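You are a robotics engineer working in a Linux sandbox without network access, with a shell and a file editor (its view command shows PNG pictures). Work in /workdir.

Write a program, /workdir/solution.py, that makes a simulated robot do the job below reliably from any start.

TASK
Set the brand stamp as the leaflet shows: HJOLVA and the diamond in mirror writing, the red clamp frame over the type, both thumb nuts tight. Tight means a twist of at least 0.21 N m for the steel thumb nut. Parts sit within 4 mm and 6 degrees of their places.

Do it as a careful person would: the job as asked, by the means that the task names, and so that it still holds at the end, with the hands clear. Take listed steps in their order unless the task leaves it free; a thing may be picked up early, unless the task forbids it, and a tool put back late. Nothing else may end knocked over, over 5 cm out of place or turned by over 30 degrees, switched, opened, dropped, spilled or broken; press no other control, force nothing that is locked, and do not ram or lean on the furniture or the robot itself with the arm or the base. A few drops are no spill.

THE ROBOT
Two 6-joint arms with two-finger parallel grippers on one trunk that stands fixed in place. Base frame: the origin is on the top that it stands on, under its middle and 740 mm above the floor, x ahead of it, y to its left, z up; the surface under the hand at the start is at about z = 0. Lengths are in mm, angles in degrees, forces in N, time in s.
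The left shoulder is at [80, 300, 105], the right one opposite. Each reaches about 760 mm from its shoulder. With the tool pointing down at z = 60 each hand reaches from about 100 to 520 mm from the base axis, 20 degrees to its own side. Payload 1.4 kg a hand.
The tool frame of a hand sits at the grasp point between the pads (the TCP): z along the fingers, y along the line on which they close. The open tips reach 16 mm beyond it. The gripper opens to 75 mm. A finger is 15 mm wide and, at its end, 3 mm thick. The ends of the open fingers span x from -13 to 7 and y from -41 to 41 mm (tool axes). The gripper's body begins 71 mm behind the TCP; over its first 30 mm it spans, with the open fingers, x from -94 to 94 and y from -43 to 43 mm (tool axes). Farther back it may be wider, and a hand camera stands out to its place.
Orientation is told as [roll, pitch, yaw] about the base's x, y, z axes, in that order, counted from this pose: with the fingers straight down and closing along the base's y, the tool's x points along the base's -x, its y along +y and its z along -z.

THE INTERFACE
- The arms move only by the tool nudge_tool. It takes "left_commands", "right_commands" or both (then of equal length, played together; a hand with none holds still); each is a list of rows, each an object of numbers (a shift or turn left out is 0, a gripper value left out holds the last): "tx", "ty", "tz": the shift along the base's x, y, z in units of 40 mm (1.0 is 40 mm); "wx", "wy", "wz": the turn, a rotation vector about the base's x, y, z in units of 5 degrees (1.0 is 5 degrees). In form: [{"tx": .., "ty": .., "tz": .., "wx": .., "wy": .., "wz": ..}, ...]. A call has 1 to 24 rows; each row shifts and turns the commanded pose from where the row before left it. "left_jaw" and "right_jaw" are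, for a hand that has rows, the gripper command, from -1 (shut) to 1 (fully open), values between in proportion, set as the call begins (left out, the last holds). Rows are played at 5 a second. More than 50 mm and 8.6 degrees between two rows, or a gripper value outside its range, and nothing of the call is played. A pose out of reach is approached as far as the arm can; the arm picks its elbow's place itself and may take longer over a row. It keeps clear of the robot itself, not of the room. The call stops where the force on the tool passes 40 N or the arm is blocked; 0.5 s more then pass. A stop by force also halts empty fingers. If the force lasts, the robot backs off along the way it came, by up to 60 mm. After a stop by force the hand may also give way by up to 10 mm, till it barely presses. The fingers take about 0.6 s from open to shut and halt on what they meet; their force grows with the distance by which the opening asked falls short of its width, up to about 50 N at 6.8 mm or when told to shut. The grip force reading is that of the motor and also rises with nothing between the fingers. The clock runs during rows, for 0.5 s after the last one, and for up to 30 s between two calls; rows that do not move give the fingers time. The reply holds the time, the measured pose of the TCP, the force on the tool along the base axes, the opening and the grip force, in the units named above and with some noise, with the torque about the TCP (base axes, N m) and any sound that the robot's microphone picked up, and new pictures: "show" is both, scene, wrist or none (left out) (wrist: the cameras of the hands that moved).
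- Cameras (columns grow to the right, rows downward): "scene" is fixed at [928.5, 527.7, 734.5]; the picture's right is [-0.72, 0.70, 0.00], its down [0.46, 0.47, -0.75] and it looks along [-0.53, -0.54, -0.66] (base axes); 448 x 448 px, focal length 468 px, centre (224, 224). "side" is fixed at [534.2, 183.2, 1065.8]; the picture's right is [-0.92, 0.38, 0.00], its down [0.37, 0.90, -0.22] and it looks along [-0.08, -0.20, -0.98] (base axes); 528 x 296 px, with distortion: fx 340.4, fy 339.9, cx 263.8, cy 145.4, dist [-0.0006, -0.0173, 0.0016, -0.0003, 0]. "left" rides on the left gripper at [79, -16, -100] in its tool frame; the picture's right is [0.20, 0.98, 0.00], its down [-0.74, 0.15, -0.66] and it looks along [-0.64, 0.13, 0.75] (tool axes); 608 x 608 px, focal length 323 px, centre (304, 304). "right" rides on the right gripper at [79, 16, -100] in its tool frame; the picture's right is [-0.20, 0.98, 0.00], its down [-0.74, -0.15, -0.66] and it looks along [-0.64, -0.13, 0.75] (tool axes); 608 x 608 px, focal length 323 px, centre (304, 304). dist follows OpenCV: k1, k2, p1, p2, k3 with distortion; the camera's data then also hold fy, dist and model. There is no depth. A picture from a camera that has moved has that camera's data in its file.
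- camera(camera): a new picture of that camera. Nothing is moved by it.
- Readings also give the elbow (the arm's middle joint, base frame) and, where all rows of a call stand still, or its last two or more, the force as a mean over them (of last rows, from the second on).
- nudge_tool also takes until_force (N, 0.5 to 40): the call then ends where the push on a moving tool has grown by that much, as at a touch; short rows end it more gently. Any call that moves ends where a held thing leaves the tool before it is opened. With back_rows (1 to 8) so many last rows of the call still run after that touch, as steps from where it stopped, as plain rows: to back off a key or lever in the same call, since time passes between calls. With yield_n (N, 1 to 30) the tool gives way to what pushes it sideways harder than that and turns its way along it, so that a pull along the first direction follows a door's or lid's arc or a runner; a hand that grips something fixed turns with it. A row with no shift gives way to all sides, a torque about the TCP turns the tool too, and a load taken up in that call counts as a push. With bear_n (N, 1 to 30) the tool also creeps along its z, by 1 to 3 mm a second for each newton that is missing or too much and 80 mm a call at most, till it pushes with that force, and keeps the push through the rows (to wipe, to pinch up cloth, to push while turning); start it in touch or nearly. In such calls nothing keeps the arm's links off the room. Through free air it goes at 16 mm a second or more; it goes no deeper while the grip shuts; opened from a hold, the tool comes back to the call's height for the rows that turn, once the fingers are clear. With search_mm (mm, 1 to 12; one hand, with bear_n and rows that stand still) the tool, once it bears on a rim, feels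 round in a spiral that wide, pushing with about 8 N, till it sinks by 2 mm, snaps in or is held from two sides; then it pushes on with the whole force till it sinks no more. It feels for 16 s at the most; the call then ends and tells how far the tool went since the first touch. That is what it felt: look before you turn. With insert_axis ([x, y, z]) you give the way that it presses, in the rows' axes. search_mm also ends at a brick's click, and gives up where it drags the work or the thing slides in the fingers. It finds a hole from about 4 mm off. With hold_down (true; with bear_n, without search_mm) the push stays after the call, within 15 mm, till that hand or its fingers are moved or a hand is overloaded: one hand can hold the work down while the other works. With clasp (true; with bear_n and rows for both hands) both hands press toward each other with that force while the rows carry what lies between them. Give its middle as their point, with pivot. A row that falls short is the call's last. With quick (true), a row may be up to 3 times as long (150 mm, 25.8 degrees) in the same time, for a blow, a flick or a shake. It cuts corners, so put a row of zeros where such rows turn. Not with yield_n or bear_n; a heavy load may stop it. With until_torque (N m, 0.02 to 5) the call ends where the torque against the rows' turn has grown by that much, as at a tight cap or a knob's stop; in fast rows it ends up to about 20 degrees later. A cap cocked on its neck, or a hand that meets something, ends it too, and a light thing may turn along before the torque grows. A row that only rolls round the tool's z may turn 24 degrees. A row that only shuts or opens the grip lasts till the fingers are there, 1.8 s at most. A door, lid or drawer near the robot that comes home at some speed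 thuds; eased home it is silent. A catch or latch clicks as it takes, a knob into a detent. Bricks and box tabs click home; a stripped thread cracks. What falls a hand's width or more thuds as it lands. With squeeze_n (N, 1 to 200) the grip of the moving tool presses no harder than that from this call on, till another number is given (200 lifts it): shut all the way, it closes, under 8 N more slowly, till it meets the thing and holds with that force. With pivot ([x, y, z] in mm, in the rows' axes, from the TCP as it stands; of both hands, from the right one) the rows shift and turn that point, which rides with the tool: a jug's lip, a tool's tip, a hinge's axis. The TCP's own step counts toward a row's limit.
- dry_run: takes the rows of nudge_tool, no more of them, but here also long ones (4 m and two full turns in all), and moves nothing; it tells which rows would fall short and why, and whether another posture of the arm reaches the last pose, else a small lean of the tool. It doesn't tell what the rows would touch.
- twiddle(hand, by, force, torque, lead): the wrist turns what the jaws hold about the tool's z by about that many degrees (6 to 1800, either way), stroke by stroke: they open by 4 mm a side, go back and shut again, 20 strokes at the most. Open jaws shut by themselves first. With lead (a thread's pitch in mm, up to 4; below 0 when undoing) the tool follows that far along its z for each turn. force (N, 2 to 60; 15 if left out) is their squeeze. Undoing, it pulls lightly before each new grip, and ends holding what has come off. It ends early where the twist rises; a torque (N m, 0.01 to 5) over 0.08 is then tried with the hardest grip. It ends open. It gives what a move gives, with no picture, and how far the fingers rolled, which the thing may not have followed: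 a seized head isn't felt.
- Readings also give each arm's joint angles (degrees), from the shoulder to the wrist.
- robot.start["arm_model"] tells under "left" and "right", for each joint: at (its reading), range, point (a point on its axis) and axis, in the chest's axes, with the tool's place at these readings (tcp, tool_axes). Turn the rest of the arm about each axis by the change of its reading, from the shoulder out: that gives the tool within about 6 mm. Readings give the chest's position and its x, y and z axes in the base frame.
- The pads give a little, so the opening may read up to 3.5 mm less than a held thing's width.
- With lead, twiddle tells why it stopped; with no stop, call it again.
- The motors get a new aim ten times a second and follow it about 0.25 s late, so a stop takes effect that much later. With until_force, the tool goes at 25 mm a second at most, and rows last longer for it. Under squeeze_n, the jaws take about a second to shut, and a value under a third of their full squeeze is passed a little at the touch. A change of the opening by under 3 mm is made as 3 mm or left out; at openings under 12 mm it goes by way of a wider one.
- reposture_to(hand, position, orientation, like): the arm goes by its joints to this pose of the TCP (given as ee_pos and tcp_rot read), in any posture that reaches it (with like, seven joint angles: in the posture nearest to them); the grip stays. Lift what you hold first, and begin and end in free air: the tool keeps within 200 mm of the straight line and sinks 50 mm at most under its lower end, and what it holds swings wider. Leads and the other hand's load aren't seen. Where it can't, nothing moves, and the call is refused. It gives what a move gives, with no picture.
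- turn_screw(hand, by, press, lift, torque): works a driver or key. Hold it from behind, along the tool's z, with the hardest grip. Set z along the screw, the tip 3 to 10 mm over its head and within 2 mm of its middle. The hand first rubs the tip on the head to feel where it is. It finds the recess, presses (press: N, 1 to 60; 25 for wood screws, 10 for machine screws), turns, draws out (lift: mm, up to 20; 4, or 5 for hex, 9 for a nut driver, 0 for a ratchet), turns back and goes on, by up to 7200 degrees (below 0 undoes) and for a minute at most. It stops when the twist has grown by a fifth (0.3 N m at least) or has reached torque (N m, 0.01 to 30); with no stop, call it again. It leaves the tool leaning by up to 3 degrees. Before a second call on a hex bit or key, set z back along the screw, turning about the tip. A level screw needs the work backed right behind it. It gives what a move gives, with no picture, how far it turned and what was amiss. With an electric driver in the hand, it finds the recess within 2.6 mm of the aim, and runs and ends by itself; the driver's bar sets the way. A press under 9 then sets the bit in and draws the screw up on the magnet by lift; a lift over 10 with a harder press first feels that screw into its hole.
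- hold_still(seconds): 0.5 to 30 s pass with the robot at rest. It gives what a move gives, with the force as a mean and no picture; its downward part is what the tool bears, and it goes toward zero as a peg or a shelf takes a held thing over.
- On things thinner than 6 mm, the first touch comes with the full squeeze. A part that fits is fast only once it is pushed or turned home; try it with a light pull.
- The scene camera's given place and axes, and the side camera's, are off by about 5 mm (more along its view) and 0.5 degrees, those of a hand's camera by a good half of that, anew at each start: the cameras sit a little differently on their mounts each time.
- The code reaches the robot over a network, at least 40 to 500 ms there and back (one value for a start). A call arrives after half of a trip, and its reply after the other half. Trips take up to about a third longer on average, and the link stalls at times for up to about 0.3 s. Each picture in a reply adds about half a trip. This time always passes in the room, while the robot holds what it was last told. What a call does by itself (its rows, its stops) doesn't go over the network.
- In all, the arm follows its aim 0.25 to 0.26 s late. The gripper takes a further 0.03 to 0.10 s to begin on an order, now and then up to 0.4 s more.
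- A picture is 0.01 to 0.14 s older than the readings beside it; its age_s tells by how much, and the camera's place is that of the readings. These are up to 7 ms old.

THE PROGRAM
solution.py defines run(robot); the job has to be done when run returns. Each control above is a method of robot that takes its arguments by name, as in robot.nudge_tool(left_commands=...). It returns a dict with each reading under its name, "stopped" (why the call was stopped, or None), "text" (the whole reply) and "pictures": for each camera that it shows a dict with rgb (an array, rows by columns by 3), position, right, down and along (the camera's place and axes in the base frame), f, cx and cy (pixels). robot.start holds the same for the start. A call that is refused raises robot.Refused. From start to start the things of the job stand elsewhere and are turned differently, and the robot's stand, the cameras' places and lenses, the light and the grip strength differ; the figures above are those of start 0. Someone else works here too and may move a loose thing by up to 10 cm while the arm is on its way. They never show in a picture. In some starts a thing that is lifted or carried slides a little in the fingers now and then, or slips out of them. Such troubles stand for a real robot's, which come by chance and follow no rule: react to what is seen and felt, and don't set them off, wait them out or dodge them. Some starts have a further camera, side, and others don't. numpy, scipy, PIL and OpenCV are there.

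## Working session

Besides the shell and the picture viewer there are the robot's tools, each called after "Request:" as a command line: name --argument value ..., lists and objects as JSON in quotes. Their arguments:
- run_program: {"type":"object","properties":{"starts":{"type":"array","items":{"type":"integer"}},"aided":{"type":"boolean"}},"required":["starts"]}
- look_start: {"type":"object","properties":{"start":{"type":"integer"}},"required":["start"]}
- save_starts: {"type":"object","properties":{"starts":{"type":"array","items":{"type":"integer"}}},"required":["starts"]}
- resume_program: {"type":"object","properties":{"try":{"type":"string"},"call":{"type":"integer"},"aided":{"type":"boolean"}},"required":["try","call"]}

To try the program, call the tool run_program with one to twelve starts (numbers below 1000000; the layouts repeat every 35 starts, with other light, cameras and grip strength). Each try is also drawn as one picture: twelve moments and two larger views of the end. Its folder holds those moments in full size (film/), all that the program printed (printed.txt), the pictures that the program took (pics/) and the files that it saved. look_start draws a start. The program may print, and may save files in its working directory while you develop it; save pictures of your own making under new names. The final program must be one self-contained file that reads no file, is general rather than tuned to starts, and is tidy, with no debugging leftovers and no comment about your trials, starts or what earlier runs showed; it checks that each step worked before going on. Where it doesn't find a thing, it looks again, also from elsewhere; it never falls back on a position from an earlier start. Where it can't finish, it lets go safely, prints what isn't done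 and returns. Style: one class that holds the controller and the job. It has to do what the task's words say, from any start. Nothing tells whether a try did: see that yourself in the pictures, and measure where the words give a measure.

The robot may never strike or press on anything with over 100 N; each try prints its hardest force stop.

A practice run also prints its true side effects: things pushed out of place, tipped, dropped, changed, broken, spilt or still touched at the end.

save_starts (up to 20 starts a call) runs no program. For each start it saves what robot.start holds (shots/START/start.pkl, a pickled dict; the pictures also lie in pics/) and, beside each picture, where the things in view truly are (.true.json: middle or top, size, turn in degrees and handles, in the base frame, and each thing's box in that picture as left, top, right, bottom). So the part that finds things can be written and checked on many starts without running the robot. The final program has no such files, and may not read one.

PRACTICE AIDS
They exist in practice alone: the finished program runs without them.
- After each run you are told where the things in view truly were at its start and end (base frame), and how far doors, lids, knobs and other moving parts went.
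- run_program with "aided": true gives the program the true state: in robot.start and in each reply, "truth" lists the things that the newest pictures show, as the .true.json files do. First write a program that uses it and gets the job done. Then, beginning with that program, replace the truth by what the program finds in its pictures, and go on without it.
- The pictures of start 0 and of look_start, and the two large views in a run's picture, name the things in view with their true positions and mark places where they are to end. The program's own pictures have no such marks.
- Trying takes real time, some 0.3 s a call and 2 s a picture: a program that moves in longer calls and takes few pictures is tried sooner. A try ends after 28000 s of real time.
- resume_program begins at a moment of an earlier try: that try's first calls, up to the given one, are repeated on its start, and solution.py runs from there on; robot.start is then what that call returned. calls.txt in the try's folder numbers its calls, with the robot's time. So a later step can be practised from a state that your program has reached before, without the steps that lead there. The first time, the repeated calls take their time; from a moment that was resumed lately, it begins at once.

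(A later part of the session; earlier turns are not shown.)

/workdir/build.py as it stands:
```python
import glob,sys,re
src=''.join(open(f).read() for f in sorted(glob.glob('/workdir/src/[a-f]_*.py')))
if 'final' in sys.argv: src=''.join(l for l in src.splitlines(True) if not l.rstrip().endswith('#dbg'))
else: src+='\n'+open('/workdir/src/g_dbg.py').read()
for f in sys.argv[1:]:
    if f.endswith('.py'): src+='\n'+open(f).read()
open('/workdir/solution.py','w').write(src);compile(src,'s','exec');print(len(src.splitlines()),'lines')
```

```bash
cd /workdir && sed -n 881,1313p src/f_job.py; cat src/g_dbg.py; cat x3.py
```

```text
        blocked = (gap < np.minimum(15, gap[0] - .5)) | (clearance(placed(moves @ rakes, part_balls(name)), room) < 8)
        cost = left / 5 + lengths / 60 + (tilt / 10) ** 2
        cost[np.maximum.accumulate(blocked) | (left > left[0] - 20) | (lengths < 60)] = np.inf
        usable = np.isfinite(cost).any(0)
        rakes = np.vstack([rakes[usable], rakes[usable] @ turn(2, 180)])
        moves, cost = np.tile(moves[:, usable], (1, 2, 1, 1)), np.tile(cost[:, usable], 2)
        efforts, ways = np.full(len(tools), np.inf), np.zeros((len(tools), 2, 4, 4))
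        for k, tool in enumerate(tools):
            i = np.isfinite(self.strain(side, rakes @ tool)) & (norm((rakes @ tool - part)[:, :2, 3]) > 100)
            if i.any():
                sweeps = np.stack(np.broadcast_arrays(rakes[i], moves[:, i] @ rakes[i]), 2).reshape(-1, 2, 4, 4)
                best = np.argsort(cost[:, i].ravel() + self.strain(side, sweeps @ tool).sum(1))[:12]
                effort = self.effort(side, (sweeps[best] @ tool).reshape(-1, 4, 4), 54, room._replace(floor=0))
                total = cost[:, i].ravel()[best] + effort.reshape(-1, 2).sum(1)
                efforts[k], ways[k] = total.min(), sweeps[best[total.argmin()]]
        return efforts, ways

    def draw_part(self, far):
        """One move toward having a part within reach, with the frame as a rake. Returns True when no more can be done."""
        self.search(LOOSE)
        if awkwardness(self.pose(far)[:3, 3]) < 40 or any(option[0] < 32 for option in self.grip_options(far)):
            return True
        try:
            way = self.fetch("frame", partial(self.raking_effort, far))
        except LookupError:
            return True
        if way is None:
            return False
        side, before = self.working, self.pose(far)
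        self.say("RAKE", far, side, untwist(way[0]), untwist(way[1])[:2], "%.0f" % lean_of(way[0] @ inv(self.in_hand)))  #dbg
        self.approach(side, way[0] @ inv(self.in_hand))
        self.look(side, far)
        self.search([far])
        if norm((self.pose(far) - before)[:2, 3]) > 10:
            return False
        first, last = way @ inv(self.in_hand)
        self.line(side, above(first, 20))
        self.line(side, first, 3)
        tip = shift(FRAME_END * np.sign(-way[0, 2, 0]))  #dbg
        self.say("  rake", untwist(self.tool(side) @ self.in_hand @ tip))  #dbg
        self.line(side, last, 5)
        self.say("  rake", untwist(self.tool(side) @ self.in_hand @ tip))  #dbg
        move = (last - first)[:3, 3]
        self.enter(far, shift(*move - 25 * unit(move)) @ before)
        self.line(side, shift(*-15 * unit(move)) @ last, 5)
        self.line(side, above(shift(*-15 * unit(move)) @ last), 6)
        self.inspect(far)
        return False

    # ------------------------------------------------------------ fitting the parts
    def chase_near(self, point):
        """The chase's pose as the newest picture shows it round one of its points."""
        fit = self.measure("chase", [self.pose("chase")], [2, 2, 2, .6, .6, .6], (4, 2.5), known=True)
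        seen = self.camera() @ fit.pose if fit else self.pose("chase")
        level = turn(2, yaw_of(seen))
        self.say("  chase", app(seen, point) - app(self.pose("chase"), point), "%.2f" % (yaw_of(inv(self.pose("chase")) @ seen)), fit and fit.count)  #dbg
        return shift(*app(seen, point) - app(level, point)) @ level

    def confirm_chase(self, side, point):
        """Makes sure that the chase is where it was, and measures its pose round one of its points."""
        before, sure, self.confirmed = self.pose("chase"), self.confirmed == "chase", None
        if not ("chase" in self.look(side, "chase") or sure or any(map(self.follow, reversed(self.seated)))):
            self.inspect("chase")
            raise RuntimeError("the chase was not seen under the hand")
        if np.abs(untwist(inv(before) @ self.pose("chase"))).max() > 12:
            self.inspect("chase")
            raise RuntimeError("the chase has been moved")
        return self.chase_near(point)

    def hover(self, side, goal, height, asides=((0, 0),)):
        """Brings the held part over its goal and measures both. Returns the chase's pose."""
        self.target = side, self.pose("chase") @ goal @ inv(self.in_hand)
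        tools = self.pose("chase") @ shift(*np.transpose(asides), height - goal[2, 3]) @ goal @ inv(self.in_hand)
        q = self.joints_for(side, tools)
        gap = clearance(arm_balls(side, q, self.calibration[side], self.balls(side, self.opening(side))), self.room(side))
        score = np.minimum(leeway(q), 10) + np.minimum(np.nan_to_num(gap), 10)
        self.travel(side, q[score.argmax()])
        chase = self.confirm_chase(side, goal[:3, 3])
        if not (self.hand_checked or self.misses[self.held]):
            raise RuntimeError(f"the {self.held} does not sit in the fingers as it should")
        return chase

    def held_on(self, side, chase):
        return inv(chase) @ self.tool(side) @ self.in_hand

    def fit_type(self, side, name, goal):
        """Tilts a type into the pocket along one wall, stands it up and pushes it against the row."""
        way_round, last = turn(2, yaw_of(goal)), name == list(WIDTH)[-1]
        packed = goal[0, 3]
        gap = 5 if last else min(5 + overhang(name, way_round @ inv(self.in_hand)), (POCKET_END - packed - WIDTH[name] / 2) / 2)
        chase = self.hover(side, shift(gap) @ goal, 60)

        def tool(x, inside_wall, z, tilt, wall):
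            return (chase @ shift(x, wall * (POCKET_SIDE - inside_wall), z) @ turn(0, -wall * tilt) @ shift(0, -wall * FOOT)
                    @ way_round @ inv(self.in_hand))

        wall = max((-1, 1), key=lambda w: leeway(self.joints_for(side, tool(packed, 3.5, RIM + 6, 6, w))))
        x, down, to_wall, to_row = packed + gap, np.array([0, 0, -2.]), 1.5 * wall * chase[:3, 1], -chase[:3, 0]
        self.line(side, tool(x, 3.5, 50, 6, wall))
        self.settle(side, 1.5, 3)
        self.line(side, tool(x, 3.5, RIM + 6, 6, wall), 5)
        self.settle(side, 1)
        self.say("  hover", untwist(self.held_on(side, chase)), "x %.1f" % x)  #dbg
        if last:
            x, down = packed, down + 1.5 * to_row
            self.line(side, tool(x, 3.5, RIM + 5, 6, wall), 1.5, force=1.5 * to_row)
        self.line(side, tool(x, 3.5, RIM - 5, 6, wall), 2, force=down * [1, 1, 0])
        self.line(side, tool(x, 0, RIM - 5, 6, wall), 1, force=down)
        self.push(side, down + to_wall)
        self.say("  wall", untwist(self.held_on(side, chase)))  #dbg
        self.line(side, tool(x, 0, FLOOR, 0, wall), 2, force=down + to_wall)
        self.push(side, [0, 0, -4])
        self.press_home(side, chase, FLOOR + 3.5, name)
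        if not last:
            packed = sum(list(WIDTH.values())[:list(WIDTH).index(name)]) + WIDTH[name] / 2 - POCKET_END
            self.line(side, tool(packed, .3, FLOOR, 0, wall), 1.5, force=[0, 0, -1.5])
            self.push(side, [0, 0, -1.5] + to_row * (2.5 + .6 * len(self.seated)))
        self.say("  packed", untwist(self.held_on(side, chase)), "x %.1f" % packed)  #dbg
        self.seated[name] = shift(packed, 0, FLOOR) @ way_round
        self.let_go(side, 35)

    def press_home(self, side, chase, height, name):
        """Works the held part down until its foot is below a height on the chase."""
        along, tool = np.array([chase[:3, 0], .35 * chase[:3, 1]]), true_tool(side, self.goal[side], self.calibration[side])
        for aside, *wiggle in [(0, 1.5, 4), (1.8, 4, 2, along), (-1.8, 4, 2, along), (3.6, 3, 4.5), (-3.6, 3, 4.5),
                               (0, 6.5, 2, along), (0, 4.5, 5), (0,)]:
            self.say("  down", untwist(self.held_on(side, chase)))  #dbg
            if height - 25 < self.held_on(side, chase)[2, 3] < height:
                return
            if wiggle:
                self.line(side, shift(*aside * along[0]) @ tool, .6, force=[0, 0, -2.5])
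                self.wiggle(side, *wiggle)
        raise RuntimeError(f"the {name} does not go down")

    def fit_frame(self, side, name, goal):
        """Hooks the frame's window on one side of the type, levels it and lowers it over the studs."""
        chase = self.hover(side, goal, HOVER, ((0, 55), (0, -55), (0, 35), (0, -35)))
        middle = (self.seated["H"][0, 3] + WIDTH["H"] / 2 - POCKET_END) / 2

        def tool(x, aside, z, tilt, wall):
            return chase @ shift(x, wall * aside, z) @ turn(0, -wall * tilt) @ turn(2, yaw_of(goal)) @ inv(self.in_hand)

        wall = max((-1, 1), key=lambda w: leeway(self.joints_for(side, tool(0, 4, 54, 10, w))))
        to_type = -wall * chase[:3, 1]
        self.line(side, tool(middle, 4, HOVER, 5, wall))
        self.line(side, tool(middle, 4, 54, 10, wall), 4)
        self.settle(side)
        self.say("  hover", untwist(self.held_on(side, chase)))  #dbg
        self.line(side, tool(middle, 4, 42, 10, wall), 2)
        self.line(side, tool(middle, 0, 41, 10, wall), 1, force=[0, 0, -1])
        self.push(side, 1.5 * to_type + [0, 0, -2])
        self.say("  wall", untwist(self.held_on(side, chase)))  #dbg
        x = -np.clip(self.held_on(side, chase)[0, 3] - middle, -3, 3)
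        self.line(side, tool(x, 0, 38, 0, wall), 1.5, force=.5 * to_type + [0, 0, -1.5])
        self.line(side, tool(x, 0, 32, 0, wall), 2, force=[0, 0, -2])
        self.press_home(side, chase, 35, name)
        self.line(side, tool(0, 0, RIM, 0, wall), 2, force=[0, 0, -3])
        self.press_home(side, chase, RIM + 3.5, name)
        self.seated[name] = goal
        self.let_go(side, RELEASE[name])

    def fit_nut(self, side, name, goal):
        """Feels the tip of the stud with the nut's rim, then lowers the nut until it has sunk below that height."""
        chase = self.hover(side, goal, HOVER)

        def lower(aside, depth, drift):
            """Lowers the nut from above a point beside the stud. Returns how far it has strayed on the way."""
            tool = chase @ goal @ inv(self.in_hand) @ shift(*aside)
            self.line(side, shift(*-drift, 9) @ tool, 4)
            self.settle(side, .7)
            self.say("  hover", untwist(self.held_on(side, chase)))  #dbg
            self.line(side, shift(*-drift, STUD_TOP - THREAD_START - depth) @ tool, 1.5)
            self.say("  land ", untwist(self.held_on(side, chase)))  #dbg
            strayed = (self.tool(side) - tool)[:2, 3]
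            self.push(side, [0, 0, -2])
            self.say("  touch", untwist(self.held_on(side, chase)))  #dbg
            return np.clip(drift + .7 * strayed, -3, 3)

        self.line(side, chase @ shift(z=15) @ goal @ inv(self.in_hand))
        drift = lower((0, 8.5 * SIDE[side]), 3, np.zeros(2))
        miss = STUD_TOP - self.held_on(side, chase)[2, 3]
        if abs(miss) > 6:
            raise RuntimeError(f"the {name} has missed its stud")
        ray, up = unit(self.in_hand[:3, 3] - self.mount(side)[:3, 3]), self.tool(side)[2, :3]
        doubt = ray * (ray @ up) + .25 * up                   # a picture tells least along its line of sight
        self.in_hand = shift(*doubt * miss / (doubt @ up)) @ self.in_hand
        self.line(side, shift(z=6) @ self.tool(side), 3)
        for aside in [(0, 0), (0, 0), *arc(0, 0, 1.8, 1.8, 0, 270, 4), *arc(0, 0, 3.4, 3.4, 45, 345, 6)]:
            drift = lower(aside, 5, drift)
            for sideways in (1.4, 2.3, None):
                x, y, z = (self.held_on(side, chase) - goal)[:3, 3]
                if z < 2 and np.hypot(x, y) < 4.5:
                    self.seated[name] = shift(*goal[:3, 3])
                    self.let_go(side, RELEASE[name])
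                    return
                if sideways:
                    self.wiggle(side, sideways, 2.5)
                    self.say("  wiggled", untwist(self.held_on(side, chase)))  #dbg
        raise RuntimeError(f"the {name} does not go onto its stud")

    def seen_in_place(self, side, name):
        """Whether a part of the stamp is seen to sit right, and its pose if it is seen at all."""
        pose, used = None, []
        for attempt in range(3):
            if attempt:
                points = app(self.pose(name), SHAPE[name].middle + SHAPE[name].half * grid(*[(-1, 1)] * 3))
                self.look_at(points, np.ones(len(points)), used)
            else:
                self.look(side)
                used.append((side, self.view.joints))
            if fit := self.follow(name):
                pose = self.camera() @ fit.pose
                place = self.chase_near(self.seated[name][:3, 3]) @ self.seated[name]
                miss = untwist(inv(place) @ pose)
                ray = unit(SHAPE[name].middle - app(inv(place), self.camera()[:3, 3]))
                self.say("  seat", name, miss, "q %.2f n %d" % (fit.quality, fit.count), "ray %.1f" % (miss[:3] @ ray))  #dbg
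                miss[:3] -= ray * np.clip(miss[2] / ray[2], -1.5, 5)
                if np.all(np.abs(miss) < [9 if name in WIDTH else 3.5, 3.5, 2.5, 5, 5, 5]):
                    self.seated[name][0, 3] += miss[0] * self.seated[name][0, 0] * (name in WIDTH)
                    return True, pose
        return False, pose

    def check_seat(self, side, name):
        right, pose = self.seen_in_place(side, name)
        if not right:
            self.forget(name)
            if pose is not None:
                self.astray[name] = pose
            raise RuntimeError(f"the {name} does not sit right")

    def put_right(self, name):
        """One move toward having all other parts on the map and standing on the table. Returns whether they are."""
        self.search(LOOSE)
        for other in self.astray:
            if other != name and self.grip_options(other):
                self.fetch(other)
                return False
        return True

    def bring(self, name):
        """One move of a part toward its place in the stamp. Returns whether it is there."""
        if name in self.seated:
            return True
        if self.held != name and not (self.put_right(name) and (name not in WIDTH or self.draw_part(name))):
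            return False
        goal = self.fetch(name, self.fitting_effort)
        if goal is None:
            return False
        side, self.lane = self.working, []
        self.say("FIT", name)  #dbg
        try:
            (self.fit_type if name in WIDTH else self.fit_nut if name in NUTS else self.fit_frame)(side, name, goal)
        except RuntimeError:
            self.misses[name] += 1
            self.regrip = self.misses[name] % 2 == 0 or not self.hand_checked
            if self.misses[name] % 2 == 0 and self.seated and not self.tight:
                self.doubtful = list(self.seated)[-1]
            raise
        self.check_seat(side, name)
        return True

    def set_up_to(self, name):
        """One move toward having a part, and all that go before it, in the stamp. Returns whether they are."""
        if self.doubtful and not self.held:
            doubtful, self.doubtful = self.doubtful, None
            self.inspect("chase")
            self.check_seat(self.working, doubtful)
        first = next(other for other in LOOSE[1:] if other not in self.seated or other == name)
        return self.bring(first) and first == name and (name not in NUTS or self.tighten(name))

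    # ------------------------------------------------------------ turning the nuts
    def choose_stroke(self, name):
        """The arm, its lean and the angles between which it can turn a nut farthest."""
        angles, options = np.arange(0, 720, 8), []
        for side in SIDE:
            for lean in LEANS[2:]:
                tools = [self.pose("chase") @ shift(self.stud[name], 0, z + 2) @ grip_pose(name, angles, lean) for z in (NUT_HOME, THREAD_START)]
                cost = sum(self.effort(side, t, RELEASE[name], self.room(side, [name])) for t in tools)
                cost[1:][~(np.abs(np.diff(self.joints_for(side, tools[0]), axis=0)).max(1) < 25)] = np.inf
                for count in range(4, 24):
                    sums = np.lib.stride_tricks.sliding_window_view(cost, count).mean(1)
                    i = sums.argmin()
                    options.append((sums[i] + (lean / 14) ** 2 + 300 / count, side, lean, angles[i + count - 1], angles[i]))
        cost, *choice = min(options)
        if np.isinf(cost):
            raise LookupError(f"the {name} cannot be turned from here")
        self.say("STROKE", name, "%.1f" % cost, choice)  #dbg
        return choice

    def grip_nut(self, side, name, squeeze):
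        self.wait(side, 4, opening=0, squeeze_n=squeeze)
        if abs(self.opening(side) - 27.3) > 2.5:
            raise RuntimeError(f"the fingers did not get hold of the {name}")

    def twist_on(self, side, point):
        """The torque with which an upright axis through a point resists a clockwise turn of the hand."""
        lever = (self.tool(side)[:3, 3] - point) / 1000
        return self.reply[side + "_ft_torque"][2] + np.cross(lever, self.reply[side + "_ft_force"])[2]

    def pull_tight(self, side, name, joints_at, angle):
        """Turns a nut on in steps so small that the twist cannot overshoot. Returns whether it has come tight."""
        self.glide(side, joints_at(angle - np.arange(2, 9, 2)))
        self.wait(side, 3)
        axis, turned, twist_now = self.pose(name)[:3, 3], 8, 0
        friction = self.twist_on(side, axis)
        self.grip_nut(side, name, 200)
        while turned < 60 and (turned < 25 or twist_now > .08):
            turned += max((TWIST - twist_now) / STIFFNESS[5], .6)
            self.glide(side, joints_at([angle - turned] * 2), force=[0, 0, -1])
            twist_now = self.twist_on(side, axis) - friction
            self.say("  twist %.1f %.2f (%.2f)" % (turned, twist_now, friction))  #dbg
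            if twist_now > TWIST:
                return True
        return False

    def tighten(self, name):
        """Runs a nut down stroke by stroke, with a light grip, and then pulls it tight."""
        side, lean, start, end = self.choose_stroke(name)
        angles, stud = np.linspace(start, end, int((start - end) / 7.9) + 1), self.stud[name]
        self.approach(side, self.pose(name) @ grip_pose(name, start, lean), 35, RELEASE[name])
        self.look(side)
        chase, resists = self.chase_near([stud, 0, NUT_HOME]), False

        def tool_at(angle):
            return chase @ shift(stud, 0, self.seated[name][2, 3] + 2) @ grip_pose(name, np.asarray(angle), lean)

        def joints_at(angle):
            return self.joints_for(side, tool_at(angle))

        self.line(side, above(tool_at(start), 14))
        self.settle(side, 1.2, 3)
        self.line(side, tool_at(start), 4)
        for count in range(int(3600 / (start - end)) + 4):
            if count % 4 == 3:
                self.restate_aim(side)
            self.settle(side, 1.5, 3)
            if resists:
                if self.pull_tight(side, name, joints_at, start):
                    break
                resists = False
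            else:
                self.grip_nut(side, name, 25)
                try:
                    self.glide(side, joints_at(angles[1:]), force=[0, 0, -2 if count < 2 else -1], until_torque=.16)
                    resists = self.twist_on(side, self.pose(name)[:3, 3]) > .2
                except RuntimeError as stop:
                    self.say("  STOP", stop)  #dbg
                    resists = True
                self.say("  stroke", count, self.reply[side + "_ft_torque"], untwist(inv(tool_at(end)) @ self.tool(side)))  #dbg
            reached = norm(joints_at(angles) - self.goal[side]).argmin()
            self.seated[name][2, 3] = max(self.seated[name][2, 3] - PITCH * (start - angles[reached]) / 360, NUT_HOME)
            self.wait(side, 1, opening=RELEASE[name])
            self.glide(side, joints_at(angles[reached::-1]))
        else:
            raise RuntimeError(f"the {name} does not come tight")
        self.let_go(side, RELEASE[name])
        run_down = self.seated[name][2, 3] < NUT_HOME + .8
        self.seated[name][2, 3] = NUT_HOME
        if not (self.seen_in_place(side, name)[0] or run_down):
            raise RuntimeError(f"the {name} has jammed above the frame")
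        self.tight.add(name)
        return True

    # ------------------------------------------------------------ the whole job
    def recover(self):
        """After a step has failed: frees the hand and lifts it, with its part if it still holds one."""
        side = self.working
        if side is None:
            return
        self.wait(side, 2)
        if self.held and self.opening(side) < 15:
            self.last_at[self.held], self.held = self.tool(side)[:2, 3], None
        if not self.held and self.tool(side)[2, 3] < 70:
            self.wait(side, 3, opening=min(self.opening(side) + 10, 75))
        self.rise(side)

    def persist(self, step, name=None):
        """Repeats a step until it reports success, by other ways where one has failed."""
        failed = False
        for _ in range(30):
            self.target = None
            self.checkpoint(name)  #dbg
            try:
                if failed:
                    self.recover()
                if step(name):
                    return
                failed = False
            except (RuntimeError, self.robot.Refused) as trouble:
                print(f"Trying again: {trouble}.")
                self.say("TROUBLE", trouble)  #dbg
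                self.failures += [self.target] if self.target else []
                failed = True
        raise LookupError(f"the {name or 'last step'} has failed too often")

    def clear_hands(self, _):
        self.recover()
        if self.held:
            self.put_down()
        self.park()
        return True

    def assemble(self):
        for side in SIDE:
            self.first[side] = self.joints(side), np.array(self.reply[side + "_ee_pos"])
            self.take_over(side)
        self.persist(self.survey, "survey")
        self.persist(self.draw_chase, "chase")
        for name in WIDTH:
            self.persist(self.set_up_to, name)
        for name in NUTS:
            self.persist(self.draw_part, name)
        self.persist(self.set_up_to, "frame")
        self.search(NUTS)
        along = [(inv(self.pose("chase")) @ self.pose(name))[0, 3] for name in NUTS]
        self.stud = dict(zip(NUTS, (-STUD, STUD) if along[0] < along[1] else (STUD, -STUD)))
        for name in NUTS:
            self.persist(self.set_up_to, name)

    def set_stamp(self):
        for work in (self.assemble, lambda: self.persist(self.clear_hands)):
            try:
                work()
            except (LookupError, RuntimeError, self.robot.Refused) as trouble:
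                print(f"Giving up: {trouble}.")
        self.audit()  #dbg
        left = [f"the {name} is not set" for name in LOOSE[1:] if name not in self.seated]
        left += [f"the {name} is not tight" for name in NUTS if name in self.seated and name not in self.tight]
        print(f"Not done: {', '.join(left)}." if left else "The stamp is set.")


def run(robot):
    Typesetter(robot).set_stamp()
import pickle
np.set_printoptions(precision=1,suppress=True,linewidth=170)
_log=open('log.txt','w',buffering=1)
def _say(self,*a): print('%4.0f'%self.reply['t'],*a,file=_log)
Typesetter.say=_say
def _keep(self):
    self.n=getattr(self,'n',0)+1;v=self.view
    for t in self.reply.get('truth',[]): self.__dict__.setdefault('tr',{})[t['name']+(str([round(c/40) for c in t['centre'][:2]]) if 'nut' in t['name'] else '')]=t
    pickle.dump(dict(t=self.reply['t'],side=v.side,joints=v.joints,free=np.packbits(v.free),cal=self.calibration,held=self.held,in_hand=self.in_hand,seated=self.seated,poses={n:self.pose(n) for n in self.spot},leaflet=self.leaflet,truth=self.reply.get('truth'),width=self.opening(v.side)),open('v%03d.pkl'%self.n,'wb'))
Typesetter.keep=_keep
def _audit(self):
    self.say('MAP',{n:self.spots[i].round(1).tolist() for n,i in self.spot.items()})
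    for s in SIDE: self.say('CAL',s,self.calibration[s].round(2).tolist())
    self.say('SD',np.sqrt(np.diag(self.covariance))[:34].round(2).tolist())
Typesetter.audit=_audit
class _Rec:
    def __init__(s,r,j): s._r=r;s._j=j;s.n=0;s.Refused=r.Refused;s.start=r.start
    def __getattr__(s,k):
        def call(**kw):
            s.n+=1;r=getattr(s._r,k)(**kw)
            for l in r['text'].splitlines():
                if any(w in l.lower() for w in ('sound','heard','microphone','thud','click','crack')): print('%4.0f'%r.get('t',0),'SOUND',l[:150],file=_log)
            return r
        return call
_init=Typesetter.__init__
def _init2(self,robot): _init(self,_Rec(robot,self))
Typesetter.__init__=_init2
def _checkpoint(self,name):
    self.say('CHECKPOINT',self.robot.n,name)
    pickle.dump({k:([tuple(s) for s in v] if k=='sightings' else v) for k,v in self.__dict__.items() if k not in('robot','reply','view','tr')},open('c%04d.pkl'%self.robot.n,'wb'))
Typesetter.checkpoint=_checkpoint
_play=Typesetter.play;_jl=open('joints.txt','w',buffering=1)
def _play2(self,side,aims,opening=None,show='none',**o):
    import sys
    _play(self,side,aims,opening,show,**o)
    print(repr((sys._getframe(1).f_code.co_name,sys._getframe(2).f_code.co_name,round(self.reply['t'],1),side,len(aims),self.held,*[np.round(a,3).tolist() for a in (self.aim[side],self.reading(side),self.goal[side],self.joints(side))])),file=_jl)
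Typesetter.play=_play2
# development only: the fingers let go of each listed part once, in mid-carry
DROP=set(LOOSE);_rng=np.random.default_rng(int(__import__('time').time()))
_travel=Typesetter.travel
def _travel2(self,side,goal,opening=None):
    if self.held in DROP and side==self.working:
        DROP.discard(self.held)
        w=route(side,self.goal[side],goal,self.calibration[side],self.balls(side,self.opening(side)),self.room(side))
        if w is not None:
            self.swing(side,[self.goal[side]+(w[0]-self.goal[side])*min(_rng.uniform(.1,1.4),1)])
            self.say('DROP',self.held,untwist(self.tool(side))[:3])
            q=self.goal[side]+(w[0]-self.goal[side])*.25+.01
            self.swing(side,[q],opening=min(75,self.opening(side)+14));self.wait(side,2);self.wait(side,4,opening=0)
            raise RuntimeError('dropped on purpose')
    _travel(self,side,goal,opening)
Typesetter.travel=_travel2
```

```bash
cd /workdir && python3 build.py && wc -l solution.py && ls runs | sed 's/.*_start//' | sort -n | uniq | tr '\n' ' '; ls runs | tail -14; df -h . | tail -1
```

```text
2331 lines
2331 solution.py
0 1 2 3 4 5 6 7 8 9 10 11 12 13 14 15 16 17 18 19 20 21 22 23 24 25 26 27 28 29 30 31 32 33 34 41 022_start32
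023_start16
024_start16
024_start19
024_start25
024_start30
024_start31
024_start33
025_start12
025_start16
025_start30
025_start33
025_start4
025_start9
/dev/vda        252G  5.7G   76G   7% /
```

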